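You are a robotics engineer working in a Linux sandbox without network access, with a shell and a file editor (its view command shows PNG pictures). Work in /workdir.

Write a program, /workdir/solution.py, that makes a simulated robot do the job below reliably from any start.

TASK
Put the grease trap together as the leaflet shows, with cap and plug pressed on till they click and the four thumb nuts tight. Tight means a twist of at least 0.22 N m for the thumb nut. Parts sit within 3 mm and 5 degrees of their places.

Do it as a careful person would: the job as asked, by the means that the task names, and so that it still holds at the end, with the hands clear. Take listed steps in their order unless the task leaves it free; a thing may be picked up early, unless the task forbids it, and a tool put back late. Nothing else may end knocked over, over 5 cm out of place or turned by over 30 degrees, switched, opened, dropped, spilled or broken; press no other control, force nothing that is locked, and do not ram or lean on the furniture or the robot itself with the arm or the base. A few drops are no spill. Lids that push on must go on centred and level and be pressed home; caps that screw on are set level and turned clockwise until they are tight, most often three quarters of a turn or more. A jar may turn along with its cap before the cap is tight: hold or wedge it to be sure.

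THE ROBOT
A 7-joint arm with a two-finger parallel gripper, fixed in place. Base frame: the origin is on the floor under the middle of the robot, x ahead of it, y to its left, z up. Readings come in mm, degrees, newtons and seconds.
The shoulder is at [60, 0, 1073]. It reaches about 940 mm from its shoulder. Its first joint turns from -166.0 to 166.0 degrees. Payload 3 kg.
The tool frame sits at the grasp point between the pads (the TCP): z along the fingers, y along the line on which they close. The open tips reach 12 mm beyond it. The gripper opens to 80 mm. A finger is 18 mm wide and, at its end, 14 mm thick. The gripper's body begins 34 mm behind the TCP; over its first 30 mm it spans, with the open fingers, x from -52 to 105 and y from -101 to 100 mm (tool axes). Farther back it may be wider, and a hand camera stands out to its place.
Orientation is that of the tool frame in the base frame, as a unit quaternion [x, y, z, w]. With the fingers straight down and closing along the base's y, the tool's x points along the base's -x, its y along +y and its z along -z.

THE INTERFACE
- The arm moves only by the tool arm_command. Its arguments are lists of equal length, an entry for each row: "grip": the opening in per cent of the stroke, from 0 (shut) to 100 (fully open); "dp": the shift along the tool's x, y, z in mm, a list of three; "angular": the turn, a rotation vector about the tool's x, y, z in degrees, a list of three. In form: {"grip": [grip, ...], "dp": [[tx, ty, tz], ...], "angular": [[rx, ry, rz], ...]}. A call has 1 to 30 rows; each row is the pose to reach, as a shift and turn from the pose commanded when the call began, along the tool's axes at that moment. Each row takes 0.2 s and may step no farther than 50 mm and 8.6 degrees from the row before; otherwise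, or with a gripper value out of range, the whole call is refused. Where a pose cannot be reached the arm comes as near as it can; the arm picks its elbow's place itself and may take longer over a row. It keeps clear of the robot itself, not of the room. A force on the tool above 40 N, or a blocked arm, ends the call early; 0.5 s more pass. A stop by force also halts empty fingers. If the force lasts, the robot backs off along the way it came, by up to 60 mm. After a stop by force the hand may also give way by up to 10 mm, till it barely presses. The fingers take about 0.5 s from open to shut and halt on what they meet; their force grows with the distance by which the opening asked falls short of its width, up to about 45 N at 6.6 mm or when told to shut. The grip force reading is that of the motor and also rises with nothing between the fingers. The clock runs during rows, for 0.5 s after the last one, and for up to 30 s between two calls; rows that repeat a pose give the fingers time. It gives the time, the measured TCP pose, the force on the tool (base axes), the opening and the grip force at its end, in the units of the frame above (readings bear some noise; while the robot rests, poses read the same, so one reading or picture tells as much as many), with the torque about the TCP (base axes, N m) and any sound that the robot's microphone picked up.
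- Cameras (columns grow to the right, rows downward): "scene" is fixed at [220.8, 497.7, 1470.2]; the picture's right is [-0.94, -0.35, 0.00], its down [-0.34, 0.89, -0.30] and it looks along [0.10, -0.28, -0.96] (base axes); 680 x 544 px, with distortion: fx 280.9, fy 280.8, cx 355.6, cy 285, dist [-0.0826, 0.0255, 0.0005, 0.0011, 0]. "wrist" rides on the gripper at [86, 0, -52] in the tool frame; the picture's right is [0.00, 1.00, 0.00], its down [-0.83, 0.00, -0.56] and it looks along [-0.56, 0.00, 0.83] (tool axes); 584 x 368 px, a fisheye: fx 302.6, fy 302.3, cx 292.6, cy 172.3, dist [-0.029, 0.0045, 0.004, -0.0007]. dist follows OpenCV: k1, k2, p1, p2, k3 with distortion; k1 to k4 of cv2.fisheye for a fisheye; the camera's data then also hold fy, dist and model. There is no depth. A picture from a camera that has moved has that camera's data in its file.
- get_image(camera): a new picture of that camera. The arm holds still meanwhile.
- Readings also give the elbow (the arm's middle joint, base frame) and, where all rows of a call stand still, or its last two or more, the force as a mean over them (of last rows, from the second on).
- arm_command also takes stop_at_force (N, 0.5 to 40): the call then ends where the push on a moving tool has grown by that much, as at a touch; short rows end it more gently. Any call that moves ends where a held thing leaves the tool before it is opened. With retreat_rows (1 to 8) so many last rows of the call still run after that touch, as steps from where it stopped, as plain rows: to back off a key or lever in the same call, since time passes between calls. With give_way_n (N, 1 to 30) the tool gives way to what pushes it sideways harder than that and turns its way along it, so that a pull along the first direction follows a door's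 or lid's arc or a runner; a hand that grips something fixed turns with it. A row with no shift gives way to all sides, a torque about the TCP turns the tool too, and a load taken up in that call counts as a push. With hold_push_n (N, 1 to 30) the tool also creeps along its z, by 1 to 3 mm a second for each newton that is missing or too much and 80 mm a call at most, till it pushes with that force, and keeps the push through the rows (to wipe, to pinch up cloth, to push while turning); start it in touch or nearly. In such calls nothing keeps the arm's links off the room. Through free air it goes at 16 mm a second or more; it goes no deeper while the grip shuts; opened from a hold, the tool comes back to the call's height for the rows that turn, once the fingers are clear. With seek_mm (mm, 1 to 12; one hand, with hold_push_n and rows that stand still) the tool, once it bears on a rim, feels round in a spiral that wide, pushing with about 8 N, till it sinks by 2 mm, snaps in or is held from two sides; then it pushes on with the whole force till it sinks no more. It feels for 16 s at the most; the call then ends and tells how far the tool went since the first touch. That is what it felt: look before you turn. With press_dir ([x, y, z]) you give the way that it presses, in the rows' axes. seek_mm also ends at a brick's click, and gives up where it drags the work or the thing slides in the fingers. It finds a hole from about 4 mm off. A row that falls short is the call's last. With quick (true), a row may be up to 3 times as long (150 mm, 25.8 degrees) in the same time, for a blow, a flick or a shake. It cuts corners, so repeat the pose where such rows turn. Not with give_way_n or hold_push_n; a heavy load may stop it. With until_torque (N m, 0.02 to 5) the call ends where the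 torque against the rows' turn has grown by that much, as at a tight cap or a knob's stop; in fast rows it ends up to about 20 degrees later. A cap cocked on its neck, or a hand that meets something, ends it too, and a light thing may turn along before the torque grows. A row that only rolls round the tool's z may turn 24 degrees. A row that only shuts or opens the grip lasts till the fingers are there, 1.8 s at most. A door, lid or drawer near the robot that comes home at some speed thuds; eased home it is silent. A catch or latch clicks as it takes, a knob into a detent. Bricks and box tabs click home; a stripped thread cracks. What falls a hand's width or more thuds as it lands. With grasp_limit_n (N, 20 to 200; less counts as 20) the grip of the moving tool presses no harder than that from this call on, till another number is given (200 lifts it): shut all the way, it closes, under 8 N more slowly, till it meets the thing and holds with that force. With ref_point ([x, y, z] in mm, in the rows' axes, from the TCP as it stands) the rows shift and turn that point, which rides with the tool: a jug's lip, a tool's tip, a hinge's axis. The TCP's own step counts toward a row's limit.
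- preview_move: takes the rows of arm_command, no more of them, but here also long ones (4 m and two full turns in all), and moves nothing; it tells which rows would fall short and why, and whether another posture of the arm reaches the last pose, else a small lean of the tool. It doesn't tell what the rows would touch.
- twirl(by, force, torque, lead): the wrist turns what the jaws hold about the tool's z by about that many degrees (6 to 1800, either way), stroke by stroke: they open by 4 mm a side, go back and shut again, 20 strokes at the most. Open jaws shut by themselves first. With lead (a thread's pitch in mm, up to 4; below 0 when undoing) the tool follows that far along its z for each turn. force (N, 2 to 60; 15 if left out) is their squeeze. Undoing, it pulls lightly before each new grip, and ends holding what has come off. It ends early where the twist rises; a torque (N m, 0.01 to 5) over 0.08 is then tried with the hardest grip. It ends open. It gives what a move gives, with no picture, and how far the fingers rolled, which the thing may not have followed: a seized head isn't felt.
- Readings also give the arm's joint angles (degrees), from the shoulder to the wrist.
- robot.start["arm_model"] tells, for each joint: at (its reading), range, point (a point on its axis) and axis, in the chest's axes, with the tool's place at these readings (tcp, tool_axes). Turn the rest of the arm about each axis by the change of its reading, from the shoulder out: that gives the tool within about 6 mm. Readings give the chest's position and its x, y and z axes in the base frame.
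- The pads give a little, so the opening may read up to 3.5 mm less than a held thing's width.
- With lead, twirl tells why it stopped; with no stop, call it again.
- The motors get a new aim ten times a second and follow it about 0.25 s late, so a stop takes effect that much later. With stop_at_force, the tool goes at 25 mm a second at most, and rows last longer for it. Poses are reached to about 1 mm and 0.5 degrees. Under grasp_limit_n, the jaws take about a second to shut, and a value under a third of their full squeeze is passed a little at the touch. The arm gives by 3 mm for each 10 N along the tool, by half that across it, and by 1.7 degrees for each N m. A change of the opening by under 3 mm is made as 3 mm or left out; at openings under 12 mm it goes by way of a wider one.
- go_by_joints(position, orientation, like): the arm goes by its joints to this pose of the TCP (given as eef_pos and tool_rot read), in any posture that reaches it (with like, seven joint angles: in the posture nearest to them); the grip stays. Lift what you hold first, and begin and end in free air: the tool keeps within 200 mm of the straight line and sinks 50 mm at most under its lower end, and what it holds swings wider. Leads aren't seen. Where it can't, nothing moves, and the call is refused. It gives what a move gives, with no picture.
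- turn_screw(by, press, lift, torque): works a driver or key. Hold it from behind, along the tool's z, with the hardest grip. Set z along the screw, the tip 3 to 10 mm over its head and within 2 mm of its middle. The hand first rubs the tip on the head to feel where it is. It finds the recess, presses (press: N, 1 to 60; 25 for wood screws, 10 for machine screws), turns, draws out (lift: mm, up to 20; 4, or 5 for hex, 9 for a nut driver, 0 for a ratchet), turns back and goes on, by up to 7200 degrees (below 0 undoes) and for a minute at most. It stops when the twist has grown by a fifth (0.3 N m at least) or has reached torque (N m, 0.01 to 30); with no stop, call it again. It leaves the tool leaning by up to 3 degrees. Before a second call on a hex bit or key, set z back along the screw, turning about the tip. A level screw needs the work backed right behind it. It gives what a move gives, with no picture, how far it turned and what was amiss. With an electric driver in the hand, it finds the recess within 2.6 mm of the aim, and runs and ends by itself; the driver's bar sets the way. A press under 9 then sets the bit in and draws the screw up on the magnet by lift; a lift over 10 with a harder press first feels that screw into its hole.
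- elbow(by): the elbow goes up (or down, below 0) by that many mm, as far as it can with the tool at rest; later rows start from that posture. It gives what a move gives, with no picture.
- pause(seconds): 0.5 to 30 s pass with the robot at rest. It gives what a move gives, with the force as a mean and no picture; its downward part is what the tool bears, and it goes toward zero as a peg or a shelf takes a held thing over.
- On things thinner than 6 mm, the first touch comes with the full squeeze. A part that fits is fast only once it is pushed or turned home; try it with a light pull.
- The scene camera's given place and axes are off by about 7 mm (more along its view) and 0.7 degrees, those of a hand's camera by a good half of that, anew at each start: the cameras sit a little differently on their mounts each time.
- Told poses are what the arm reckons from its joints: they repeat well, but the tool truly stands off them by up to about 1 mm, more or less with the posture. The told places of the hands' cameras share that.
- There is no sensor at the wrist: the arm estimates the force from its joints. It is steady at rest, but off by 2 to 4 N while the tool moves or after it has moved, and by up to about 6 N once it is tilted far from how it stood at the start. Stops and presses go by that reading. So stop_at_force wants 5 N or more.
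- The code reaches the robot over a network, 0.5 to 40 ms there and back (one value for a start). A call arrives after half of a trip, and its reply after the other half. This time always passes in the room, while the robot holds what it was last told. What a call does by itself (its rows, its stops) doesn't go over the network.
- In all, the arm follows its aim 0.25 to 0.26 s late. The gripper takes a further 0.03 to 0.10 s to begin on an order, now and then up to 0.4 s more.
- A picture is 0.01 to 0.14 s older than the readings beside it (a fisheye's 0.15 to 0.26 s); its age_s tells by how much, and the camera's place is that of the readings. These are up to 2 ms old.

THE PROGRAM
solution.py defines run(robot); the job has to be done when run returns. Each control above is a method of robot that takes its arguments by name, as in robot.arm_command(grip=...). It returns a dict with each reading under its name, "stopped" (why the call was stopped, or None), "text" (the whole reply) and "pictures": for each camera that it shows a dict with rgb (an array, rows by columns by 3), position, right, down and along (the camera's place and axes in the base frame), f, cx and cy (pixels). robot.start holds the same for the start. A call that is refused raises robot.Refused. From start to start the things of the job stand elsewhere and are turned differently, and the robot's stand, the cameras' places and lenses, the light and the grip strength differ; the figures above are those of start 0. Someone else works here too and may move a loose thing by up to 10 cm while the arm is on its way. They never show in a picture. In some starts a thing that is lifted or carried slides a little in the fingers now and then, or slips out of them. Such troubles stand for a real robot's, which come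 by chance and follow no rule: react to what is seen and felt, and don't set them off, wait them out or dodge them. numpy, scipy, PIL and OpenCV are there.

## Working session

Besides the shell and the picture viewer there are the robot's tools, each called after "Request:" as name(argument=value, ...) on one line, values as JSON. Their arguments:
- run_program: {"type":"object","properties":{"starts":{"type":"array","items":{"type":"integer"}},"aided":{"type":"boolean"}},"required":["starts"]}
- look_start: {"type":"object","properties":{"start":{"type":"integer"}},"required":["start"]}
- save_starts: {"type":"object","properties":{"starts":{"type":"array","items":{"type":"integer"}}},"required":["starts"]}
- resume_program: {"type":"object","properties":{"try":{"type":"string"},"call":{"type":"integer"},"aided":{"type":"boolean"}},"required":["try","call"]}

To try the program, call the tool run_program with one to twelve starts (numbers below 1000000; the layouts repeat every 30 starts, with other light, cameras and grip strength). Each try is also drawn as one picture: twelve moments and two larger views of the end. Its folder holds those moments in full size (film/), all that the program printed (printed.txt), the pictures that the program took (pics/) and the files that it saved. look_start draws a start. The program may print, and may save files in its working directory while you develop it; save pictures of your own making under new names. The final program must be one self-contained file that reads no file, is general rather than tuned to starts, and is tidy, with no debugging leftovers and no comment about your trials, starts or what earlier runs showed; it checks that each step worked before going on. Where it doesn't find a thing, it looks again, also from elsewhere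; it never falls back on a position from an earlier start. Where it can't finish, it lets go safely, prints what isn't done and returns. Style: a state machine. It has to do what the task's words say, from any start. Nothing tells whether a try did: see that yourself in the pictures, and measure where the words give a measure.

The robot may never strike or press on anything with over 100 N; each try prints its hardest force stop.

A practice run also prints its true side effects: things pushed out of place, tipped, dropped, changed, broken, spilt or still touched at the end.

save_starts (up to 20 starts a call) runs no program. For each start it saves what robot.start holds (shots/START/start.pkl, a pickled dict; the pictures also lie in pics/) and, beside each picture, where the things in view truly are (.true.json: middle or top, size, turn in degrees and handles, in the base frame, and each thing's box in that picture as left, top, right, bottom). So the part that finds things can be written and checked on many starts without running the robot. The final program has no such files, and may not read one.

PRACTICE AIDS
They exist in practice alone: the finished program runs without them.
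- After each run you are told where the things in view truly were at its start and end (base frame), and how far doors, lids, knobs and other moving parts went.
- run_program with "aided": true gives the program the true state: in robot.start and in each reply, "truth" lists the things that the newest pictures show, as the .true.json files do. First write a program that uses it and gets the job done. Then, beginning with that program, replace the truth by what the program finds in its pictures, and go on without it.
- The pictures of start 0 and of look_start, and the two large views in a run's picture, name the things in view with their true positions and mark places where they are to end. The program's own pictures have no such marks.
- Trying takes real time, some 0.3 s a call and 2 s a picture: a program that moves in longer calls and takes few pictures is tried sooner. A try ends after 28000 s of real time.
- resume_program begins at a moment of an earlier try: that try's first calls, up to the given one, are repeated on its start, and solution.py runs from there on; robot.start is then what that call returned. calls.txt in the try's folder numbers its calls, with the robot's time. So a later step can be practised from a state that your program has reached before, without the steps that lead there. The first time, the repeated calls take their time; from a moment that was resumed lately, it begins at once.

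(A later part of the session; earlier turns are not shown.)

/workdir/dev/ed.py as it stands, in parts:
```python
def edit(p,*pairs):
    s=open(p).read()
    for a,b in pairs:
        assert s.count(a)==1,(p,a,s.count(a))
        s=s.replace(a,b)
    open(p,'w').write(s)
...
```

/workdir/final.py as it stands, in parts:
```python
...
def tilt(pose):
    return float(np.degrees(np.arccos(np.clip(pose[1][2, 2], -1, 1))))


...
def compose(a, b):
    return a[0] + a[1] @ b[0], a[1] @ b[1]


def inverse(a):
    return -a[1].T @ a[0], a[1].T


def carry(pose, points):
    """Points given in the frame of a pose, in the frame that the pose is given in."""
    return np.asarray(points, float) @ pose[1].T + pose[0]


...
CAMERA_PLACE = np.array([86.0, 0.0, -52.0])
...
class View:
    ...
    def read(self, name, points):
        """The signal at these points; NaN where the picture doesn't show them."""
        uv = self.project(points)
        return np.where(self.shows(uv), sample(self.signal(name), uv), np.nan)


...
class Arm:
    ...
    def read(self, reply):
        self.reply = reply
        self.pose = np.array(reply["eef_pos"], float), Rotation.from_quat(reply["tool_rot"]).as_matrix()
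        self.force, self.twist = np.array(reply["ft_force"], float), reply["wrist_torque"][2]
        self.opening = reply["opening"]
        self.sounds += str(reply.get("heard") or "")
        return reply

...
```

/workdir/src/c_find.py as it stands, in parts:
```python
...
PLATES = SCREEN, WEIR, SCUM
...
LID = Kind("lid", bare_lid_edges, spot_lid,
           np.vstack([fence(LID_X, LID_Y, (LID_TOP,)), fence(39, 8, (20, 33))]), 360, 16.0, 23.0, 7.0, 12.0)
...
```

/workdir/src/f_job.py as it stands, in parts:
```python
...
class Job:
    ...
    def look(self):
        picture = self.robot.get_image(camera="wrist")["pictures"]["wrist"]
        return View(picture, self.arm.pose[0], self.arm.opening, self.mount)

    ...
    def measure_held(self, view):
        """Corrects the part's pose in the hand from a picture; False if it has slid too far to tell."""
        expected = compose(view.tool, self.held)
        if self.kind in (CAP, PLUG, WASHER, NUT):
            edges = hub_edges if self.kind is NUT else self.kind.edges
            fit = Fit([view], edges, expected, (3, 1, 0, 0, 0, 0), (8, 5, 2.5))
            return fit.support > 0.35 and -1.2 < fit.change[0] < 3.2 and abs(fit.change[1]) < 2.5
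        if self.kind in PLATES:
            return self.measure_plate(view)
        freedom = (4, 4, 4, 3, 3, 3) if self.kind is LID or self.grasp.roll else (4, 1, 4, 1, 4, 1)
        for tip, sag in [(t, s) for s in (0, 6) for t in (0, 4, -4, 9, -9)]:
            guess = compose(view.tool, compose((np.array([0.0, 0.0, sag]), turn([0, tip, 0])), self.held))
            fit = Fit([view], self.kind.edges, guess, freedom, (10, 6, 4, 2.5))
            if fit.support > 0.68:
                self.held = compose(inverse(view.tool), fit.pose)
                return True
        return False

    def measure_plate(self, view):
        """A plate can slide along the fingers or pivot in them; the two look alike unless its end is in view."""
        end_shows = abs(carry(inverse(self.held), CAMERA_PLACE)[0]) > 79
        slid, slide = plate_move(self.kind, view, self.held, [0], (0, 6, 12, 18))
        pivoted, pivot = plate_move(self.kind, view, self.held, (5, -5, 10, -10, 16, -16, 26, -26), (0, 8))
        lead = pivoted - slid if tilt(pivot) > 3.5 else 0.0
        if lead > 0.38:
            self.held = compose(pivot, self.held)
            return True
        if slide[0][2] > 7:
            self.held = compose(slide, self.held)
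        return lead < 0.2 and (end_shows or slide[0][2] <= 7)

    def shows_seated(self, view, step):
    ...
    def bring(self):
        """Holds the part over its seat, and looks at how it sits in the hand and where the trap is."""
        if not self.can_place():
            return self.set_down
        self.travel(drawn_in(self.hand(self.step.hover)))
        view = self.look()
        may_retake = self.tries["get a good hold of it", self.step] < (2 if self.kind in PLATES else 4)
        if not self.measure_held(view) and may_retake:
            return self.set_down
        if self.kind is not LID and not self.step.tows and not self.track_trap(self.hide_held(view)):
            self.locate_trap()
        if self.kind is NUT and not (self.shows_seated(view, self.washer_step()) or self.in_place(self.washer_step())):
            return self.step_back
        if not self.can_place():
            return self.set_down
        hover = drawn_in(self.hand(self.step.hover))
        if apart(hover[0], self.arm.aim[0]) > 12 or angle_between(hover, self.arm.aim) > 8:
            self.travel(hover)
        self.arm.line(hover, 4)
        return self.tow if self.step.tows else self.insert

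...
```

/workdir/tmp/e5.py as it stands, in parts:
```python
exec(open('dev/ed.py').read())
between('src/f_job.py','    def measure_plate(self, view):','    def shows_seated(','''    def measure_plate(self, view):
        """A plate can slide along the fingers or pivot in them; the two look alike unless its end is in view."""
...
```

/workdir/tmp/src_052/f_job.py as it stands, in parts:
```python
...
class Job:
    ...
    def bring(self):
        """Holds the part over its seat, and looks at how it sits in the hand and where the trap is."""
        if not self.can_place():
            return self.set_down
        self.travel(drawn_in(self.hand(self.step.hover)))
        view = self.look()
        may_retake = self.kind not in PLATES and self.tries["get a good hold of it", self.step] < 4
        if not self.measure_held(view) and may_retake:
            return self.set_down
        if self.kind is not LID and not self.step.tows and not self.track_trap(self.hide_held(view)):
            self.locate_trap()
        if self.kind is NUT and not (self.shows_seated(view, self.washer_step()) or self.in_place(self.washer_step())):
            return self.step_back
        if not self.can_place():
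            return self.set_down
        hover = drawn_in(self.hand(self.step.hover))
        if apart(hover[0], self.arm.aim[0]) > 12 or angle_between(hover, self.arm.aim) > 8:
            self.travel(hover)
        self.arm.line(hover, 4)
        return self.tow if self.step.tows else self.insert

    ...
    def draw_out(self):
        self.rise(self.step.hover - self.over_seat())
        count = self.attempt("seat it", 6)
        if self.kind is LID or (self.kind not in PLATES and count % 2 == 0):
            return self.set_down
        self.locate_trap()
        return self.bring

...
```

```bash
cd /workdir && cat src/c_find.py
```

```text
# ---------------------------------------------------------------- what the things look like
# Each thing has its frame in the middle of its foot, x along its length. The trap's and the lid's x point to OUT.

RIM_X, RIM_Y, RIM_Z = 134.6, 79.65, 152.5
FLOOR_Z, LEDGE_Z, STUD_Z = 8.0, 66.0, 176.0
SOCKET = np.array([99.2, 0.0, 38.0])
STUDS = [(x, y) for x in (-80.0, 80.0) for y in (-98.0, 98.0)]
LID_Z, LID_TOP, PLUG_X = 152.0, 5.0, -88.0
LID_X, LID_Y, ON_LID = 139.1, 111.1, TABLE + LID_Z + LID_TOP


def rim_edges(eye):
    return frame_edges((0, 0, RIM_Z), RIM_X, RIM_Y, "light", "ridge", margin=6.0)


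def empty_trap_edges(eye):
    crossing = SOCKET + (eye - SOCKET) * (RIM_Z - SOCKET[2]) / (eye[2] - SOCKET[2])
    if abs(crossing[0]) > RIM_X - 20 or abs(crossing[1]) > RIM_Y - 20:
        return rim_edges(eye)
    outer = arc_edge(SOCKET, 22.9, "blue", middle=bearing(SOCKET - eye), span=170, count=20)
    inner = arc_edge(SOCKET, 18.6, "blue", middle=bearing(eye - SOCKET), span=150, count=16, hole=True)
    return rim_edges(eye) + [outer, inner]


def lid_edges(eye):
    edges = frame_edges((0, 0, LID_TOP), LID_X, LID_Y, "light", "jumps", margin=14.0, spacing=7.0)
    edges += [arc_edge((x * 127.1, y * 99.1, LID_TOP), 12.0, "light", "jumps", middle=bearing((x, y)), span=90, count=4)
              for x in (-1, 1) for y in (-1, 1)]
    edges += frame_edges((-118.2, -45, LID_TOP), 15.0, 9.2, "red", margin=1.0, spacing=3.0)
    edges += frame_edges((112.0, -45, LID_TOP), 18.0, 9.2, "blue", margin=1.0, spacing=3.0)
    return edges


def bare_lid_edges(eye):
    holes = [arc_edge((x, y, LID_TOP), 4.5, "dark", count=10) for x, y in STUDS]
    return lid_edges(eye) + holes + [arc_edge((PLUG_X, 0, LID_TOP), 12.4, "dark", count=14)]


def plate_edges(eye, colour):
    edges = block_edges(eye, (-77.2, -2.1, 22.0), (77.2, 2.1, 139.0), colour, spacing=6.0)
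    if abs(eye[1]) < 8 and abs(eye[0]) > 79:
        end = np.sign(eye[0])
        edges += [line_edge((77.2 * end, -1, 0), (77.2 * end, 1, 0), (end, 0, -1), colour, weight=3.0),
                  line_edge((77 * end, -1, 139), (77 * end, 1, 139), (end, 0, 1), colour, "jumps", 2.0)]
    return edges


def basket_edges(eye):
    return (frame_edges((0, 0, 51.0), 73.0, 35.4, "light", "ridge", 0.5, margin=4.0)
            + block_edges(eye, (-24.4, -5.6, 54.2), (24.4, 5.6, 77.4), "red", spacing=2.5))


def pipe_edges(eye):
    edges = turned_edges(eye, [Drum(0.0, 118.0, 18.0, "light")], "jumps")
    for z, way in ((0.0, -1), (118.0, 1)):
        if way * unit(eye - UP * z)[2] > 0.5:
            edges += [arc_edge(UP * z, 18.0, "light", middle=bearing(eye), span=180, count=14),
                      arc_edge(UP * z, 14.45, "light", count=28, hole=True)]
    return edges


def washer_edges(eye):
    return (turned_edges(eye, [Drum(0.0, 9.0, 13.1, "light")], "jumps")
            + [arc_edge((0, 0, 9), 4.4, "light", count=12, hole=True),
               arc_edge((0, 0, 9), 12.8, "light", middle=bearing(eye), span=130, count=10)])


def standing_washer_edges(eye):
    """A washer on its edge, x downwards: the top of its rim is brighter than its faces and the bench."""
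    arcs = [arc_edge(UP * z, 12.8, "light", middle=180, span=110, count=14) for z in (0, 9)]
    return washer_edges(eye)[:-2] + [Edge(arc.points, arc.along, UP * way, "light") for arc, way in zip(arcs, (-1, 1))]


def hub_edges(eye):
    """The foot of the brass hub under a nut's knob, which shows against any background from a low angle."""
    return [arc_edge((0, 0, 0), 8.2, "yellow", middle=bearing(eye), span=130, count=18)]


# ---------------------------------------------------------------- spotting things in a picture


def from_above(view, name, z, fineness=190):
    """The signal on a level, as seen from straight above: the picture, its points, and their spacing."""
    height = view.eye[2] - z
    step = max(1.0, height / fineness)
    middle = view.eye + unit(at_height(view.axes[:, 2], 0.0)) * 0.6 * height
    line = np.arange(-1.25 * height, 1.25 * height, step)
    points = np.stack(np.broadcast_arrays(middle[0] + line[None], middle[1] + line[:, None], z), -1)
    return view.read(name, points).astype(np.float32), points, step


def peaks(score, least, spacing, count):
    tops = np.argwhere((score >= cv2.dilate(score, np.ones((spacing, spacing)))) & (score > least))
    return sorted(map(tuple, tops), key=lambda at: -score[at])[:count]


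def spot_rings(view, z, signal, rings):
    """Places on a level that look like these rings, given as (outer radius, value), with the likeness."""
    image, points, step = from_above(view, signal, z)
    shown = np.isfinite(image).astype(np.float32)
    image = {"light": np.log(np.abs(image) + 12), "black": image / 80}.get(signal, image)
    image = np.nan_to_num(image - np.nanmean(image))
    half = int(rings[-1][0] / step)
    radius = np.hypot(*np.mgrid[-half:half + 1, -half:half + 1]) * step
    window = (radius <= rings[-1][0]).astype(np.float32)
    window /= window.sum()
    pattern = np.select([radius <= outer for outer, _ in rings], [value for _, value in rings]).astype(np.float32)
    share = cv2.filter2D(shown, -1, window)

    def mean(picture, kernel=1.0):
        return cv2.filter2D(picture, -1, kernel * window) / np.maximum(share, 0.1)

    level, model = mean(image), mean(shown, pattern)
    spread = np.abs(mean(image ** 2) - level ** 2) + 0.05 ** 2
    spread *= np.abs(mean(shown, pattern ** 2) - model ** 2) + 1e-4
    score = (mean(image, pattern) - level * model) / np.sqrt(spread) * np.clip(5 * share - 3.3, 0, 1)
    return [(standing(*points[at][:2]), float(score[at])) for at in peaks(score, 0.42, half | 1, 14)]


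def patches(view, colour, z):
    """The outlines of the patches of a colour, laid on a level."""
    mask = ((view.signal("is " + colour) > 0.5) & (view.clear > 0)).astype(np.uint8)
    outlines = [c[:, 0] for c in cv2.findContours(mask, cv2.RETR_EXTERNAL, cv2.CHAIN_APPROX_NONE)[0] if len(c) > 12]
    return [view.on_level(c, z)[:, :2].astype(np.float32) for c in outlines if view.rays(c)[:, 2].max() < -0.25]


def sides(outline, tolerance):
    corner = cv2.approxPolyDP(cv2.convexHull(outline), tolerance, True)[:, 0].astype(float)
    return sorted(zip(corner, np.roll(corner, 1, 0)), key=lambda side: -apart(*side))


def spot_plate(view, z, colour):
    guesses = []
    for outline in patches(view, colour, z + 139):
        for a, b in [side for side in sides(outline, 3.5) if 125 < apart(*side) < 300][:4]:
            for end, way in ((a, unit(b - a)), (b, unit(a - b))):
                guesses.append((standing(*(end + 77 * way), bearing(way)), 1.0))
    return guesses


def spot_basket(view, z):
    return [(standing(*cv2.minAreaRect(outline)[0], bearing(a - b)), 1.0) for outline in patches(view, "red", z + 67)
            if 350 < cv2.contourArea(outline) < 3200 for a, b in sides(outline, 2.0)[:3]]


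def spot_lid(view, z):
    red, blue = ([np.array(cv2.minAreaRect(outline)[0]) for outline in patches(view, colour, z + LID_TOP)
                  if 200 < cv2.contourArea(cv2.convexHull(outline)) < 1100] for colour in ("red", "blue"))
    return [(standing(*((a + b) / 2 + yawed(bearing(b - a))[:2, :2] @ [3.1, 45.0]), bearing(b - a)), 1.0)
            for a in red for b in blue if abs(apart(a, b) - 230) < 14]


def best_turned(image, points, step, yaws, rate, count):
    """Rates a picture in each of these turns; the best places, each with its turn."""
    size, found = len(image), []
    for yaw in yaws:
        turning = cv2.getRotationMatrix2D((size / 2, size / 2), yaw, 1.0)
        _, best, _, at = cv2.minMaxLoc(rate(cv2.warpAffine(image, turning, (size, size))))
        column, row = cv2.invertAffineTransform(turning) @ [*at, 1.0]
        found.append((best, standing(*(points[0, 0, :2] + step * np.array([column, row])), yaw)))
    return [(pose, 1.0) for _, pose in sorted(found, key=lambda f: -f[0])[:count]]


def both_sides(image, distance, axis):
    return np.roll(image, distance, axis) * np.roll(image, -distance, axis)


def spot_rim(view, z):
    """The rectangles of the rim's size that have the most thin bright line along their sides."""
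    image, points, step = from_above(view, "light", z + RIM_Z, 110)
    shown = cv2.erode(np.isfinite(image).astype(np.uint8), np.ones((7, 7)))
    line = np.clip(cv2.morphologyEx(np.nan_to_num(image), cv2.MORPH_TOPHAT, np.ones((4, 4))) / 14, 0, 1)
    line = np.where(shown, cv2.dilate(line, np.ones((2, 2))), 0.25).astype(np.float32)
    long, short = round(RIM_X / step), round(RIM_Y / step)

    def rate(turned):
        rows, columns = cv2.blur(turned, (2 * long, 1)), cv2.blur(turned, (1, 2 * short))
        return both_sides(rows, short, 0) * both_sides(columns, long, 1)

    return best_turned(line, points, step, np.arange(0.0, 180.0, 1.5), rate, 4)


def spot_lying_pipe(view, z):
    """The bars of the pipe's size that have the clearest edges all round."""
    image, points, step = from_above(view, "light", z + 18, 150)
    long, short = round(59 / step), round(18.5 / step)

    def rate(turned):
        across, along = (np.clip(np.abs(np.nan_to_num(np.gradient(turned, axis=k))) / 5, 0, 1) for k in (0, 1))
        rows = cv2.dilate(cv2.blur(across * (1 - along), (2 * long, 1)), np.ones((3, 1)))
        columns = cv2.dilate(cv2.blur(along, (1, short)), np.ones((1, 7)))
        return both_sides(rows, short, 0) * np.sqrt(both_sides(columns, long, 1))

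    return best_turned(image, points, step, np.arange(0.0, 180.0, 3.0), rate, 8)


# ---------------------------------------------------------------- the kinds of thing


def ring(radius, heights, centre=(0.0, 0.0)):
    angle = np.linspace(0, 2 * np.pi, int(radius) + 3, endpoint=False)
    return np.array([[centre[0] + radius * np.cos(a), centre[1] + radius * np.sin(a), z]
                     for a in angle for z in heights])


def fence(half_x, half_y, heights, centre=(0.0, 0.0)):
    flat = np.vstack([edge.points for edge in frame_edges((*centre, 0), half_x, half_y, "", margin=-2.0, spacing=7.0)])
    return np.vstack([flat + UP * z for z in heights])


@dataclass(eq=False)
class Kind:
    name: str
    edges: object            # its outline, as seen from a place
    spot: object             # guesses of its pose in a picture
    body: np.ndarray         # points on its surface
    period: float            # the turn after which it is the same again; 0 if it is round
    width: float = 0.0       # between the jaws
    hold: float = 0.0        # the TCP's height over its foot
    floor: float = 2.0       # the height over its foot that the finger tips must stay above
    leeway: float = 0.0      # how far along its length it may be taken off its middle
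    foot: float = TABLE      # the height at which it waits
    count: int = 1
    lobes: int = 0
    tilts: tuple = ()        # how it can lie when it has fallen over
    spot_fallen: object = None    # guesses of its pose then
    waist: float = 0.0       # the place on its axis at which it is taken then

    def __post_init__(self):
        self.extent = np.array([at_height(self.body.min(0), 0.0), self.body.max(0)])
        self.size, self.height = np.hypot(*self.extent[1, :2]), self.extent[1, 2]

    def outline(self, pose):
        return standing_washer_edges if self is WASHER and tilt(pose) > 45 else self.edges


def by_rings(height, signal, *rings):
    return lambda view, z: spot_rings(view, z + height, signal, rings)


def plate(name, colour):
    return Kind(name, lambda eye: plate_edges(eye, colour), lambda view, z: spot_plate(view, z, colour),
                fence(77, 2, np.linspace(7, 139, 12)), 180, 4.0, 131.0, leeway=45.0, foot=TABLE + 8)


def knob(name, stem, head, likeness, width, hold, floor, count=1):
    """A lobed head on a short stem."""
    spot = by_rings(18, likeness, (head.radius, 1), (head.radius + 9, 0))
    return Kind(name, lambda eye: turned_edges(eye, (head, stem)), spot,
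                np.vstack([ring(width / 2, (head.low, head.top)), ring(stem.radius, [0.0])]), 0, width, hold, floor,
                count=count, lobes=head.lobes, tilts=(54, 90, 180), spot_fallen=spot, waist=(head.low + head.top) / 2)


STUD_POINTS = np.vstack([ring(4, (158, 167, STUD_Z), stud) for stud in STUDS])
TRAP = Kind("trap", rim_edges, spot_rim, np.vstack(
    [fence(RIM_X + 1.5, RIM_Y + 1.5, np.linspace(8, 152, 13)), STUD_POINTS]
    + [fence(16, 14, (152,), stud) for stud in STUDS]
    + [fence(14, 27, np.linspace(72, 132, 6), (x, 0)) for x in (-150, 150)]), 180)
SCREEN, WEIR, SCUM = plate("screen plate", "green"), plate("weir plate", "yellow"), plate("scum plate", "blue")
PLATES = SCREEN, WEIR, SCUM
RACK = fence(86, 22, (0, 20))    # the share of the plates' stand that is round one plate
BASKET = Kind("basket", basket_edges, spot_basket,
              np.vstack([fence(74, 37, (15, 27, 39, 51)), fence(24, 6, (66, 78))]), 180, 12.0, 77.0, 56.0, 10.0)
PIPE = Kind("dip pipe", pipe_edges, by_rings(118, "light", (14.4, 0), (18, 1), (22, 0)),
            ring(18, np.linspace(0, 118, 11)), 0, 36.0, 120.0, tilts=(90,), spot_fallen=spot_lying_pipe, waist=100.0)
CAP = knob("cap", Drum(0, 10, 14, "blue"), Drum(10, 25.5, 19.8, "blue", 12, 1.0), "is blue", 40.0, 29.0, 11.4)
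PLUG = knob("plug", Drum(0, 7.5, 12, "orange"), Drum(7.5, 23.5, 18.8, "orange", 10, 1.2), "is orange", 38.0, 26.0, 9.5)
LID = Kind("lid", bare_lid_edges, spot_lid,
           np.vstack([fence(LID_X, LID_Y, (LID_TOP,)), fence(39, 8, (20, 33))]), 360, 16.0, 23.0, 7.0, 12.0)
WASHER = Kind("washer", washer_edges, by_rings(9, "light", (4.4, 0.4), (13, 1), (19, 0)), ring(13, (0, 9)),
              0, 26.0, 13.7, 1.7, count=4, tilts=(90,), spot_fallen=by_rings(20, "light", (9, 1), (19, 0)), waist=4.5)
NUT = knob("thumb nut", Drum(0, 13.6, 8.2, "yellow"), Drum(13.6, 26, 17, "black", 6, 3.4), "black", 36.0, 23.0, 2.0, 4)
PRESSED = PIPE, CAP, PLUG
FALLEN = 25.0                # the tilt beyond which a part counts as lying
PARTS = [SCREEN, WEIR, SCUM, BASKET, PIPE, CAP, LID, PLUG, WASHER, NUT]


def best_of(fits):
    return max(fits, key=lambda fit: fit.support)


def middle_of(kind, pose):
    return carry(pose, UP * kind.height / 2)


def fit_part(kind, views, guess, shift, rise=0.0, lean=0.0, reaches=(7, 4, 2.5)):
    """The fit near a guess; lobes are tried in two turns."""
    spin = 10.0 if kind.lobes else (shift / 2 if kind.period else 0.0)
    return best_of(Fit(views, kind.outline(guess), spun(guess, angle), (shift, shift, rise, lean, lean, spin), reaches)
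                   for angle in ((0, 180 / kind.lobes) if kind.lobes else (0,)))


def fit_fallen(kind, views, middle, heading, z):
    """The best fit among the ways in which a part can lie on a level, about this middle."""
    fits, half_lobe = [], 180 / kind.lobes if kind.lobes else 0.0
    for angle in kind.tilts:
        for way in [0] if kind is PIPE else (0, half_lobe) if angle == 180 else range(0, 360, 45):
            axes = yawed(heading + way) @ turn([0, angle, 0]) @ yawed(half_lobe)
            guess = at_height(middle - axes[:, 2] * kind.height / 2, z - (kind.body @ axes[2]).min()), axes
            level = guess[0], np.eye(3)
            fits.append(Fit(views, kind.outline(guess), guess, (5, 5, 0, 0, 0, 15), (8, 4, 2.5), frame=level))
    return best_of(fits)


def fit_askew(kind, views, guess):
    """The best fit of a plate, the basket or the lid that leans on something, its top about where the guess has it."""
    top = UP * kind.height
    guesses = [compose(guess, (top - turn([lean, 0, 0]) @ top, turn([lean, 0, 0])))
               for lean in (range(-24, 25, 12) if kind in PLATES else [0])]
    return best_of(fit_part(kind, views, guess, 8.0, 10.0, 8.0, (12, 8, 4, 2.5)) for guess in guesses)


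def plate_move(kind, view, held, tips, sags):
    """How well a held plate fits the picture after the best of these pivots and slides, and that move in the tool."""
    def edges(eye):    # from so close by, the edge between its top and its near face shows as well
        outline, side = kind.edges(eye), np.sign(eye[1])
        near = line_edge((-72, 2.1 * side, 139), (72, 2.1 * side, 139), (0, side, 1), outline[0].signal, "jumps", 1, 3)
        return outline + [near] if abs(eye[1]) > 2.1 else outline

    options = []
    for tip, sag in [(tip, sag) for tip in tips for sag in sags]:
        guess = compose(view.tool, compose((UP * sag, turn([0, tip, 0])), held))
        fit = Fit([view], edges, guess, (1, 1.5, 2.5, 1.5, 1.5 if tip else 0.3, 1.5), (10, 6, 4, 2.5), frame=view.tool)
        move = compose(compose(inverse(view.tool), fit.pose), inverse(held))
        options.append((fit.support - 0.003 * abs(move[0][2]), move))
    return max(options, key=lambda option: option[0])


def askew_fits(kind, view, views, z):
    """Such fits wherever one of the pictures has a likeness of the part, on a level or propped up over it."""
    fits = [fit_askew(kind, views, (at_height(place, z + rise), axes))
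            for rise in ([0] if kind in PLATES else [0, 20]) for (place, axes), _ in kind.spot(view, z + rise)]
    return [fit for fit in fits if tilt(fit.pose) < FALLEN]


def seat_fits(kind, views, seat, rises):
    """Fits of a part that stands so far over its seat or beside it, or leans out of it."""
    guesses, fits = [shifted(seat, UP * rise) for rise in rises], []
    for foot, axes in [] if kind.period else list(guesses):
        for top in [top for (top, _), _ in kind.spot(views[0], foot[2]) if 4 < apart(top, foot) < 70]:
            guesses.append((at_height(top, foot[2]), axes))
            guesses += [(foot, turn(np.degrees(np.cross(UP, top - foot)) / kind.height) @ axes)] * (kind is PIPE)
    for view in views if kind.period else []:
        fits += [fit for fit in askew_fits(kind, view, views, seat[0][2]) if apart(fit.pose[0], seat[0]) < 150]
    return fits + [fit_part(kind, views, guess, 6.0, 6.0, 5.0) for guess in guesses]


def sightings(kind, view, z, slack=0.0, fallen=False):
    """Things of a kind that a picture shows on a level, give or take the slack: (pose, score), the best first."""
    fits = [(fit_part(kind, [view], (at_height(place, z), axes), 6.0, slack, slack / 8), likeness)
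            for (place, axes), likeness in kind.spot(view, z) if apart(place, SHOULDER) < 1000]
    upright = [fit.pose[0] for fit, _ in fits if fit.support > 0.7]
    for (place, axes), likeness in kind.spot_fallen(view, z) if fallen and kind.tilts else []:
        if likeness > 0.55 and apart(place, SHOULDER) < 1000 and all(apart(place, other) > 15 for other in upright):
            fits.append((fit_fallen(kind, [view], place, bearing(axes[:, 0]), z), min(0.9 * likeness, 0.8)))
    if fallen and kind.period and not upright:
        fits += [(fit, 0.8) for fit in askew_fits(kind, view, [view], z)]
    scored = [(fit.pose, fit.support * likeness * min(1.0, fit.shown / 0.7)) for fit, likeness in fits]
    kept, spacing = [], 60 if kind.period else 20
    for pose, score in sorted(scored, key=lambda sighting: -sighting[1]):
        if score > 0.3 and all(apart(middle_of(kind, pose), middle_of(kind, other)) > spacing for other, _ in kept):
            kept.append((pose, score))
    return kept
```

```bash
cd /workdir && cat > tmp/e60.py <<'EOF'
exec(open('dev/ed.py').read())
edit('src/f_job.py',
('''        may_retake = self.tries["get a good hold of it", self.step] < (2 if self.kind in PLATES else 4)
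''','''        may_retake = self.kind not in PLATES and self.tries["get a good hold of it", self.step] < 4
'''),
('''        if self.kind in PLATES:
            self.measure_plate(self.look())
        if self.kind is LID or count % 2 == 0:
''','''        if self.kind is LID or (self.kind not in PLATES and count % 2 == 0):
'''),
('''        end_shows = abs(carry(inverse(self.held), CAMERA_PLACE)[0]) > 79
''',''),
('''        lead = pivoted - slid if tilt(pivot) > 3.5 else 0.0
        if lead > 0.38:
            self.held = compose(pivot, self.held)
            return True
        if slide[0][2] > 7:
            self.held = compose(slide, self.held)
        return lead < 0.2 and (end_shows or slide[0][2] <= 7)
''','''        if tilt(pivot) > 3.5 and pivoted - slid > 0.38:
            self.held = compose(pivot, self.held)
        elif slide[0][2] > 7:
            self.held = compose(slide, self.held)
        return True
'''))
EOF
python3 tmp/e60.py; sh dev/mk.sh; python3 dev/lint.py; cat tmp/t7.py; echo ------; cat tmp/t8.py; echo -----; cat tmp/t12.py; cat dev/dlog.py
```

```text
undefined set()
unused set()
lines 2147 long 0
exec(open('dev/vlib.py').read())
from multiprocessing import Pool
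V=pickle.load(open('tmp/platebring.pk','rb'))
for f in sorted(glob.glob('runs/057*/v0[0-4]*_bring.pkl')):
    d=pickle.load(open(f,'rb'))
    if 'plate' in d['kind'] and not ('223' in f and f[-13:-10]>'027'): V.append(f)
def one(f):
    v=load(f); d=v.d; k=[k for k in PLATES if k.name==d['kind']][0]; T=[t for t in d['truth'] if t['name']==k.name][0]
    nom=compose(v.tool,d['held']); e0=carry(inverse(nom),T['centre'])-UP*69.5
    tt=np.degrees(np.arcsin(min((np.ptp(T['foot_top_z'])-139.2)/150,1))) if T['tilt']<5 else T['tilt']
    if tt>20 or np.abs(e0).max()>50: return None
    F=[]
    for tip,sag in [(0,0),(0,6),(0,12),(0,18)]+[(t,s) for t in (5,-5,10,-10,16,-16) for s in (0,8)]:
        guess=compose(v.tool,compose((np.array([0.,0,sag]),turn([0,tip,0])),d['held']))
        fit=Fit([v],lambda e:with_bevel(k.edges(e),e),guess,(1,1.5,2.5,1.5,1.5 if tip else .3,1.5),(10,6,4,2.5),frame=v.tool)
        F.append([fit.support,tip+fit.change[4],sag+fit.change[2],*(carry(inverse(fit.pose),T['centre'])-UP*69.5),tilt(fit.pose)])
    return f,carry(inverse(nom),v.eye),tt,e0,np.array(F)
if __name__=='__main__':
    R=[r for r in Pool(2).map(one,V) if r]; pickle.dump(R,open('tmp/t7.pk','wb'))
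------
import pickle,numpy as np
np.set_printoptions(precision=1,suppress=True,linewidth=170)
R=pickle.load(open('tmp/t7.pk','rb'))
mv=lambda r:np.abs(r[3]).max()>3.5 or r[2]>2.6
def parts(r):
    F=r[4]; sc=F[:,0]-.003*np.abs(F[:,2]); a=np.argmax(sc[:4]); b=4+np.argmax(sc[4:]); return F[a],F[b],sc[b]-sc[a],F[0]
S=sorted([r for r in R if not mv(r)],key=lambda r:-parts(r)[2])
for r in [r for r in R if mv(r)]+S[:6]+[r for r in S if parts(r)[0][2]>7]:
    a,b,g,z=parts(r); print('M' if mv(r) else 's',r[0][5:-10],'eye %3.0f'%abs(r[1][0]),'T%2.0f'%r[2],r[3][[0,2]],'still %.2f slide %.2f sag %.0f err'%(z[0],a[0],a[2]),a[[3,5]],'| pivot %.2f tip %.0f sag %.0f err'%tuple(b[:3]),b[[3,5]],'gain %.2f'%g)
print(len(S))
-----
exec(open('dev/vlib.py').read())
f='runs/054_start220/v026_bring.pkl'; v=load(f); d=v.d; k=SCUM
T=[t for t in d['truth'] if t['name']==k.name][0]
print('true slide in tool',(np.array(T['centre'])-carry(compose(v.tool,d['held']),UP*69.5))@v.tool[1])
ims=[]
for sag in (0,16):
    pose=compose(v.tool,shifted(d['held'],UP*sag)); im=v.rgb.clip(0,255).astype(np.uint8)[...,::-1].copy(); im=cv2.resize(im,None,fx=2,fy=2)
    for e in k.edges(carry(inverse(pose),v.eye)):
        for p in v.project(carry(pose,e.points)): cv2.circle(im,tuple((p*2+.5).astype(int).tolist()),1,(0,0,255),-1)
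    ims.append(im[:,400:780])
    print(sag,[ (round(s,2),m[0].round(1)) for s,m in [plate_move(k,v,d['held'],[0],[sag])]])
cv2.imwrite('tmp/o.png',np.hstack(ims))

# ---- development logging
import pickle,time,sys as _sys,traceback,builtins
np.set_printoptions(precision=1,suppress=True,linewidth=200)
_LOG=open('log.txt','w')
def print(*a): builtins.print(*a,file=_LOG,flush=True)
_KN=('time_s','eef_pos','tool_rot','ft_force','wrist_torque','opening','grasp_force','joint angles','elbow','chest position','chest axes','mean force','stops so far',"joints allow a turn about the tool's z of")
_G=dict(n=0,calls=0,state='',job=None)
_TEST={}
_read=Arm.read
def _read2(self,o):
    r=_read(self,o); _G['calls']+=1
    ex=[l[:150] for l in o['text'].split('\n') if l.split(':')[0] not in _KN and 'as much as was asked' not in l and not l.startswith('truth')]
    if ex: print('      >>',o['time_s'],self.pose[0],np.array(o['ft_force']),'open',o['opening'],ex)
    return r
Arm.read=_read2
def _look(self):
    o=self.robot.get_image(camera='wrist'); pic=o['pictures']['wrist']; a=self.arm; _G['n']+=1; _G['calls']+=1
    name=f"v{_G['n']:03d}_{_G['state']}"; P=dict(pic); P['rgb']=cv2.imencode('.png',pic['rgb'])[1]
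    pickle.dump(dict(pic=P,p=a.pose[0],quat=a.reply['tool_rot'],opening=a.opening,truth=o.get('truth'),mount=self.mount,trap=self.bench.trap,held=self.held,kind=self.kind.name if self.steps else None,seat=self.step.seat if self.steps else None,
        things=[(t.kind.name,t.pose,t.belief) for t in self.bench.things],vacant=[(t.kind.name,t.pose,t.belief) for t in self.bench.vacant],done=len(self.bench.done),astray=[k.name for k in self.bench.astray]),open(name+'.pkl','wb'))
    print('    look',name,a.pose[0],'spin %.0f'%to_polar(a.pose)[3],'err',a.pose[0]-a.aim[0],'q3',a.reply['joint angles'][2])
    if o.get('truth') and self.held:
        T=[t for t in o['truth'] if self.kind.name.split()[-1] in t['name'] and np.linalg.norm(np.array(t['centre'])-a.pose[0])<100]
        for t in T: print('      truth held',carry(inverse(compose(a.pose,self.held)),t['centre']),t['tilt'],t['name'])
    if o.get('truth') and self.steps and (self.kind in self.bench.astray or _G['state']=='gather') and not _G['state'] in ('search','bring'):
        for t in o['truth']:
            if ('washer' if _G['state']=='gather' else self.kind.name.split()[-1]) in t['name']: print('      truth',t['name'],t['centre'],'tilt',t['tilt'],'local',carry(inverse(self.bench.trap),t['centre']))
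    return View(pic,a.pose[0],a.opening,self.mount)
Job.look=_look
_fit=Fit.__init__
def _fit2(self,*a,**k):
    _fit(self,*a,**k); f=_sys._getframe(1); who=f.f_code.co_name
    if who in ('track_trap','measure_held','calibrate','inspect'): print('      fit',who,self.change[:6],'sup %.2f shown %.2f'%(self.support,self.shown),*([self.change[6:].round(2).tolist()] if self.mount is not None else []))
    elif who=='support_in': print('      view sup %.2f'%self.support)
Fit.__init__=_fit2
def _wrapfit(fn):
    def g(*a,**k):
        r=fn(*a,**k); who=_sys._getframe(1).f_code.co_name
        if who not in ('sightings','<genexpr>'): print('     ',fn.__name__,who,r.pose[0],'tilt %.0f'%tilt(r.pose),r.change[:6],'sup %.2f shown %.2f'%(r.support,r.shown))
        return r
    return g
fit_part=_wrapfit(fit_part); fit_fallen=_wrapfit(fit_fallen)
_note=Bench.note
def _note2(self,view):
    old={id(t):t.belief for t in self.things}; _note(self,view)
    print('      noted',*[f'{t.kind.name.split()[0][:4]}({t.pose[0][0]:.0f},{t.pose[0][1]:.0f}{"F"*t.fallen}{"L"*int(t.level>850)}){t.belief:.2f}' for t in self.things if t.belief!=old.get(id(t)) and max(t.belief,old.get(id(t),0))>.15])
Bench.note=_note2
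_swing=Thread.swing
def _swing2(self,angle,step,**o):
    r=_swing(self,angle,step,**o); a=self.arm
    print(f'      load {self.load():.2f} turned {self.turned:.0f} step {step:.0f} t {a.reply["time_s"]} F',np.array(a.reply['ft_force']),'open',a.opening,'d',compose(a.pose,self.held)[0]-self.foot,'da %.1f'%wrap(bearing(compose(a.pose,self.held)[1][:,0])-self.angle)); return r
Thread.swing=_swing2
_grip=Arm.grip
def _grip2(self,gap):
    _grip(self,gap)
    if _G['state']=='settle' and not gap: print('      feel',self.opening,'F',self.force,'head %.1f'%bearing(self.pose[1][:,1]),'aim %.1f'%bearing(self.aim[1][:,1]))
Arm.grip=_grip2
_SUM=[]
class _Rob:
    """practice only: lets go of a carried part at a random row, to try the recoveries"""
    def __init__(s,robot,job): s.r,s.job,s.fuse,s.left=robot,job,None,list(_TEST.get('drops',())); s.rng=np.random.default_rng(int(robot.start['pictures']['wrist']['rgb'].astype(int).sum())+_TEST.get('seed',0))
    def __getattr__(s,k): return getattr(s.r,k)
    def arm_command(s,**k):
        j=s.job; a=j.arm
        if j.steps and j.held and j.kind.name in s.left and _G['state'] in ('take','bring') and not j.step.tows and not k.get('stop_at_force') and not a.gap:
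            if s.fuse is None: s.fuse=int(s.rng.integers(3,21))
            n=len(k['dp'])
            if s.fuse<n or _G['state']=='bring':
                i=max(min(s.fuse,n-2),0); s.fuse=None; s.left.remove(j.kind.name); _SUM.append('FORCED:'+j.kind.name)
                m=min(i+4,n); g=100*(j.kind.width+8)/STROKE
                o=s.r.arm_command(grip=[0.0]*i+[g]*(m-i),dp=k['dp'][:m],angular=k['angular'][:m])
                a.read(o); a.aim=a.pose
                a.read(s.r.arm_command(grip=[0.0],dp=[[0,0,0]],angular=[[0,0,0]]))
                raise Slipped
            s.fuse-=n
        return s.r.arm_command(**k)
def _trim(self):
    if _TEST.get('only') and self.steps and not _G.get('trimmed'):
        _G['trimmed']=1; names=list(_TEST['only']); keep=[]
        for st in self.steps:
            if st.kind.name in names: names.remove(st.kind.name); keep.append(st)
        self.steps=keep
    if _TEST.get('only'): self.steps=[st for st in self.steps if not st.thread]
def _run(self):
    state=self.survey; t0=time.time()
    if _TEST: self.arm.robot=_Rob(self.robot,self)
    while state:
        try:
            _trim(self)
            if _G.get('trimmed') and not self.steps: state=self.finish
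            _G['state']=n=state.__name__; a=self.arm
            extra=''
            if n=='approach': g=self.grasp; extra=f"at {g.thing.pose[0]} tilt {tilt(g.thing.pose):.0f} pitch {g.pitch} roll {g.roll} off {g.offset:.0f} slant {g.slant} swerve {g.swerve} aside {g.aside} spin {to_polar(g.pose())[3]:.0f} room {g.room(g.way_out(),self.bench.obstacles(g.thing)):.0f}"
            if n in ('bring','set_down'): extra=f"held {self.held[0]} open {a.opening} F {np.array(a.reply['ft_force'])}"
            if n in ('release','screw','draw_out'): extra=f"over {self.over_seat():.1f} F {np.array(a.reply['ft_force'])} xy {carry(inverse(self.step.target(self.bench.trap)),compose(a.pose,self.held)[0])[:2]}"
            if n=='check': extra=f'sounds {a.sounds}'
            if n=='lost': extra=f'at {a.pose[0]} local {carry(inverse(self.bench.trap),a.pose[0])}'
            if n in ('set_down','lost','draw_out','back_off','search','retake','step_back','tow','leave') or n=='unscrew' or n=='tighten' and self.tries['turn it',self.step]>1: _SUM.append(n+':'+self.kind.name.split()[0])
            print(f"[{a.reply['time_s']:.0f}s c{_G['calls']} {time.time()-t0:.0f}r] {n} {self.kind.name if self.steps else ''} {extra}")
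            state=self.advance(state)
        except Exception as trouble:
            if not isinstance(trouble,Stuck): print(traceback.format_exc())
            self.give_up(trouble); state=None; _SUM.append('STUCK:'+repr(trouble))
            if len(self.steps)>1 and self.kind is not LID and sum('STUCK' in x for x in _SUM)<(6 if _TEST else 3):
                if self.step.tows or self.step.thread: self.steps.pop(0)
                else:
                    for _ in range(2 if self.kind is PIPE else 1): self.bench.done.append(self.steps.pop(0))
                self.held=self.yaws=None; self.arm.least_opening=0; state=self.tighten if self.step.thread else self.find
    builtins.print('SUMMARY',round(time.time()-t0),'r',self.arm.reply['time_s'],'s',' '.join(_SUM),'left',len(self.steps))
    print('SUMMARY',round(time.time()-t0),'r',self.arm.reply['time_s'],'s',' '.join(_SUM),'left',len(self.steps))
Job.run=_run
_attempt=Job.attempt
def _attempt2(self,what,limit):
    if _TEST.get('quick'): limit={'search for it':1,'find it':9}.get(what,limit)
    return _attempt(self,what,limit)
Job.attempt=_attempt2
```

```bash
cd /workdir && cat src/b_view.py | sed -n 100,306p; cat dev/vlib.py
```

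```text
        """The signal at these points; NaN where the picture doesn't show them."""
        uv = self.project(points)
        return np.where(self.shows(uv), sample(self.signal(name), uv), np.nan)


# ---------------------------------------------------------------- fitting outlines to pictures


class Edge:
    """Points on an edge of a model, with its direction and the way that leads out of the body.

    The kind says what the signal does there: 'falls' outwards, 'jumps' either way, or has a 'ridge' 3 mm wide.
    """

    def __init__(self, points, along, outward, signal, kind="falls", weight=1.0):
        self.points = np.asarray(points, float).reshape(-1, 3)
        self.along = np.broadcast_to(along, self.points.shape)
        self.outward = np.broadcast_to(outward, self.points.shape)
        self.signal, self.kind, self.weight = signal, kind, weight


def line_edge(a, b, outward, signal, kind="falls", weight=1.0, spacing=5.0):
    a, b = np.array(a, float), np.array(b, float)
    count = max(3, int(np.linalg.norm(b - a) / spacing))
    share = (np.arange(count)[:, None] + 0.5) / count
    return Edge(a + (b - a) * share, unit(b - a), outward, signal, kind, weight)


def frame_edges(centre, half_x, half_y, signal, kind="falls", weight=1.0, margin=2.0, spacing=5.0):
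    """The four sides of a level rectangle."""
    edges = []
    for out, run in (([half_x, 0, 0], [0, half_y - margin, 0]), ([0, half_y, 0], [half_x - margin, 0, 0])):
        for side in (-1, 1):
            middle = np.add(centre, np.multiply(out, side))
            edges.append(line_edge(middle - run, middle + run, unit(out) * side, signal, kind, weight, spacing))
    return edges


def arc_edge(centre, radius, signal, kind="falls", weight=1.0, middle=0.0, span=360.0, count=36, hole=False):
    angle = np.radians(middle + span * ((np.arange(count) + 0.5) / count - 0.5))
    out = np.column_stack([np.cos(angle), np.sin(angle), 0 * angle])
    return Edge(np.add(centre, out * radius), np.cross(UP, out), -out if hole else out, signal, kind, weight)


def block_edges(eye, low, high, signal, weight=1.0, spacing=4.0):
    """The outline of a block as it is seen from the eye, less its foot."""
    faces = [(axis, side) for axis in range(3) for side in (0, 1)]
    bounds = np.array([low, high], float)
    seen = {(axis, side): (eye[axis] - bounds[side, axis]) * (2 * side - 1) > 0 for axis, side in faces}
    edges = []
    for first in faces:
        for second in faces:
            if first[0] != second[0] and seen[first] and not seen[second] and (2, 0) not in (first, second):
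                ends = bounds.copy()
                outward = np.zeros(3)
                for axis, side in (first, second):
                    ends[:, axis] = bounds[side, axis]
                    outward[axis] = 2 * side - 1
                inset = 0.08 * (ends[1] - ends[0])
                edges.append(line_edge(ends[0] + inset, ends[1] - inset, outward, signal, "falls", weight, spacing))
    return edges


@dataclass
class Drum:
    """A stretch of a turned part: its heights, its radius, the signal that shows it, and its lobes."""
    low: float
    top: float
    radius: float
    signal: str
    lobes: int = 0
    depth: float = 0.0

    def size(self, angle):
        return self.radius - self.depth * (1 - np.cos(self.lobes * angle)) / 2

    def contains(self, points):
        x, y, z = np.moveaxis(points, -1, 0)
        return (z > self.low) & (z < self.top) & (np.hypot(x, y) < self.size(np.arctan2(y, x)))

    def outline(self, eye):
        """Points where its surface turns away from the eye, with the edge's direction and the way out."""
        angle = np.linspace(0, 2 * np.pi, 8 * self.lobes or 2 * int(self.radius), endpoint=False)[:, None] + 0.05
        out = np.hstack([np.cos(angle), np.sin(angle), 0 * angle])
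        slope = self.depth * self.lobes * np.sin(self.lobes * angle) / 2
        along = unit(np.cross(UP, out) * self.size(angle) - out * slope)
        rim, normal = out * self.size(angle), np.cross(along, UP)
        facing = ((eye - rim) * normal).sum(1)
        parts = [np.stack([rim + UP * z, along, normal + UP * way])[:, (facing > 0) != ((eye[2] - z) * way > 0)]
                 for z, way in ((self.low, -1), (self.top, 1))]
        neighbours = np.array([np.roll(facing, 1), np.roll(facing, -1)])
        flanks = ((neighbours * facing < 0) & (np.abs(facing) <= np.abs(neighbours))).any(0)
        heights = np.linspace(self.low + 2, self.top - 2, min(int((self.top - self.low) / 3.5), 11))
        parts += [np.stack([rim + UP * z, 0 * rim + UP, normal])[:, flanks] for z in heights]
        return np.concatenate(parts, axis=1)


def turned_edges(eye, drums, kind="falls"):
    """The outline of a turned part from any side, less what the part itself hides."""
    edges = []
    for drum in drums:
        points, along, outward = drum.outline(eye)
        ray = unit(points - eye)
        depths = np.arange(-36.0, 36.0, 2.0)
        beside = points + 0.6 * unit(outward - ray * (outward * ray).sum(1)[:, None])
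        probes = beside[:, None] + ray[:, None] * depths[:, None]
        hidden = [other.contains(probes) & ((depths < 0) | (other.signal == drum.signal)) for other in drums]
        free = ~np.any(hidden, axis=(0, 2))
        edges += [Edge(points[free], along[free], outward[free], drum.signal, kind)] if free.any() else []
    return edges


def trace(view, pose, edge, reach):
    """Looks across an edge by so many pixels: where it was seen, the normal there, and how clearly."""
    points = carry(pose, edge.points)
    uv = view.project(points)
    along = unit(view.project(points + 0.5 * edge.along @ pose[1].T) - uv + 1e-9)
    normal = along[:, ::-1] * [1, -1]
    outward = ((view.project(points + 0.5 * edge.outward @ pose[1].T) - uv) * normal).sum(1) * 2
    normal *= np.where(outward < 0, -1, 1)[:, None]
    offsets = np.arange(-reach, reach + 0.01, 0.25 if reach < 5 else 0.5)
    image = view.signal(edge.signal)

    def profile(shift):
        return sample(image, uv[:, None] + normal[:, None] * (offsets + shift)[..., None])

    if edge.kind == "ridge":
        side = np.clip(2.0 * np.abs(outward), 2.0, 7.0)[:, None]
        inside, outside = profile(-side), profile(side)
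        top = (profile(-0.2 * side) + profile(0.2 * side)) / 2
        response = np.minimum(top - inside, top - outside) + 0.1 * (top - inside)
    else:
        response = profile(-1.0) - profile(1.0)
        response = np.abs(response) if edge.kind == "jumps" else response
    best = (response * (1 - 0.4 * (offsets / reach) ** 2)).argmax(1).clip(1, len(offsets) - 2)
    rows = np.arange(len(uv))
    for _ in range(2):
        best = (best + np.argmax([response[rows, best + k] for k in (-1, 0, 1)], axis=0) - 1).clip(1, len(offsets) - 2)
    before, peak, after = (response[rows, best + k] for k in (-1, 0, 1))
    bend = np.minimum(before - 2 * peak + after, -1e-6)
    offset = offsets[best] + np.clip(0.5 * (before - after) / bend, -1, 1) * (offsets[1] - offsets[0])
    found = uv + normal * offset[:, None]
    shown = view.shows(uv) & view.shows(uv + 3 * normal) & view.shows(uv - 3 * normal)
    clarity = np.clip((peak - 2.0) / 8.0, 0, 1) * (peak >= np.maximum(before, after)) * shown
    return found, normal, clarity, shown


class Fit:
    """Moves a model until its edges lie on those of the pictures.

    model(eye) gives the edges that show from a place; freedom gives, for shifts along the axes of a frame (the model's,
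    unless another is given) and turns about them, how far off the guess may be (0 holds it). With a mount, the
    camera's error is found as well.
    """

    def __init__(self, views, model, guess, freedom, reaches=(8, 5, 3, 2), mount=None, frame=None):
        self.views, self.model, self.guess, self.mount = views, model, guess, mount
        self.frame = frame or guess
        spread = np.array([*freedom, *([0] * 6 if mount is None else [3, 3, 6, 0.5, 0.5, 0.5])], float)
        self.free = np.flatnonzero(spread)
        self.spread = spread[self.free]
        self.change = np.zeros(12)
        self.pose = self.apply(self.change)
        for reach in reaches:
            self.match(reach)
            self.solve(max(0.5, reach / 4))
        self.match(2.5)
        close = np.abs(self.misses(self.change)) < 1.2
        self.shown = float(self.visible.mean())
        self.support = float((self.clarity * close).sum() / max((self.weights * self.visible).sum(), 1e-6))

    def apply(self, change):
        if self.mount is not None:
            for view in self.views:
                view.remount(self.mount + change[6:])
        pivot, axes = self.frame
        return compose((pivot + axes @ change[:3], turn(axes @ change[3:6])), shifted(self.guess, -pivot))

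    def match(self, reach):
        self.matches, columns = [], []
        for view in self.views:
            edges = self.model(carry(inverse(self.pose), view.eye))
            traces = [trace(view, self.pose, edge, reach) for edge in edges]
            found, normal, clarity, shown = (np.concatenate(part) for part in zip(*traces))
            weights = np.concatenate([np.full(len(edge.points), edge.weight) for edge in edges])
            self.matches.append((view, np.vstack([edge.points for edge in edges]), found, normal))
            columns.append((clarity * weights, weights, shown))
        self.clarity, self.weights, self.visible = (np.concatenate(part) for part in zip(*columns))

    def misses(self, change):
        pose = self.apply(change)
        return np.concatenate([((view.project(carry(pose, points)) - found) * normal).sum(1)
                               for view, points, found, normal in self.matches])

    def solve(self, scale):
        miss = self.misses(self.change)
        slopes = np.column_stack([(self.misses(self.change + 0.01 * np.eye(12)[k]) - miss) * 100 for k in self.free])
        step = np.zeros(len(self.free))
        for width in (3 * scale, 2 * scale, scale, scale, scale):
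            weight = self.clarity / (1 + ((miss + slopes @ step) / width) ** 2) ** 2
            step = -np.linalg.solve((slopes.T * weight) @ slopes + np.diag(self.spread ** -2.0),
                                    (slopes.T * weight) @ miss + self.change[self.free] / self.spread ** 2)
        self.change[self.free] += step
        self.pose = self.apply(self.change)

    def support_in(self, view):
        return Fit([view], self.model, self.pose, [0.01] * 6, ()).support
import sys,glob,pickle,time,os
for f in sorted(glob.glob('/workdir/src/[a-e]*.py')): exec(compile(open(f).read(),f,'exec'))
np.set_printoptions(precision=2,suppress=True,linewidth=170)
def load(f,mount=None,told=False):
    d=pickle.load(open(f,'rb'))
    if d['pic']['rgb'].ndim<3: d['pic']['rgb']=cv2.imdecode(d['pic']['rgb'],1)
    mount=d.get('mount',np.zeros(6)) if mount is None else mount
    v=View(d['pic'],d['p'],d['opening'],mount); v.d=d; v.name=f
    if told: v.told=(np.array(d['pic']['position']),v.told[1]); v.remount(mount)
    return v
def truth(run):
    T={}
    for t in pickle.load(open(run+'/truth.pk','rb')): T.setdefault(t['name'],[]).append(standing(*t['centre'][:2],t['yaw']))
    return T
def draw(v,model,pose,sc=3,crop=None,mask=False):
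    im=np.clip(v.rgb[:,:,::-1],0,255); im=(255*(im/255.)**.75).astype(np.uint8)
    if mask: im[v.clear==0]//=2
    im=cv2.resize(im,None,fx=sc,fy=sc,interpolation=cv2.INTER_CUBIC); pts=[]
    for e in model(carry(inverse(pose),v.eye)):
        uv=(v.project(carry(pose,e.points))+.5)*sc-.5; pts.append(uv); cl=trace(v,pose,e,2.5)[2]
        for p,c in zip(uv,cl): cv2.circle(im,tuple(np.round(p).astype(int)),1,(0,255,0) if c>.5 else (0,0,255),-1)
    if crop:
        c=np.vstack(pts).mean(0); im=cv2.getRectSubPix(im,crop,tuple(map(float,c)))
    return im
def tile(ims,cols,out='tmp/a.png'):
    ims=list(ims)
    while len(ims)%cols: ims.append(np.zeros_like(ims[0]))
    cv2.imwrite(out,np.vstack([np.hstack(ims[k:k+cols]) for k in range(0,len(ims),cols)]))
def pp(pose): return np.r_[pose[0],bearing(pose[1][:,0])]

def shapefit(items,make,x0,reaches=(6,4,3,2,2,2),prior=None,verbose=True,mount=None):
    """items: (view,pose); make(x,eye,k)->edges. fits the shape parameters; mount(x,k) may give the mount of item k"""
    x=np.array(x0,float)+1e-3; x0=x.copy(); pr=np.full(len(x),20.) if prior is None else np.array(prior,float)
    three=make.__code__.co_argcount==3
    mk=(lambda x,e,k:make(x,e,k)) if three else (lambda x,e,k:make(x,e))
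    for reach in reaches:
        M=[]
        for k,(v,pose) in enumerate(items):
            if mount: v.remount(mount(x,k))
            eye=carry(inverse(pose),v.eye); es=mk(x,eye,k); tr=[trace(v,pose,e,reach) for e in es]
            f,n,cl,sh=[np.concatenate(p) for p in zip(*tr)]
            M.append((v,pose,eye,f,n,cl*np.concatenate([np.full(len(e.points),e.weight) for e in es])))
        def res(x):
            r=[]
            for k,(v,pose,eye,found,normal,cl) in enumerate(M):
                if mount: v.remount(mount(x,k))
                P=np.vstack([e.points for e in mk(x,eye,k)]); r.append(((v.project(carry(pose,P))-found)*normal).sum(1))
            return np.concatenate(r)
        r=res(x); J=np.column_stack([(res(x+1e-5*e)-r)*1e5 for e in np.eye(len(x))]); cl=np.concatenate([m[-1] for m in M]); st=0*x; sc=max(.5,reach/4)
        for wd in (3*sc,2*sc,sc,sc,sc):
            w=cl/(1+((r+J@st)/wd)**2)**2; H=(J.T*w)@J+np.diag(pr**-2)
            st=-np.linalg.solve(H,(J.T*w)@r+(x-x0)/pr**2)
        x=x+st
    r=res(x)
    if verbose: print(x,'\nsd',np.sqrt(np.diag(np.linalg.inv(H)))*.4,'med',np.median(np.abs(r[cl>.5])))
    return x
```

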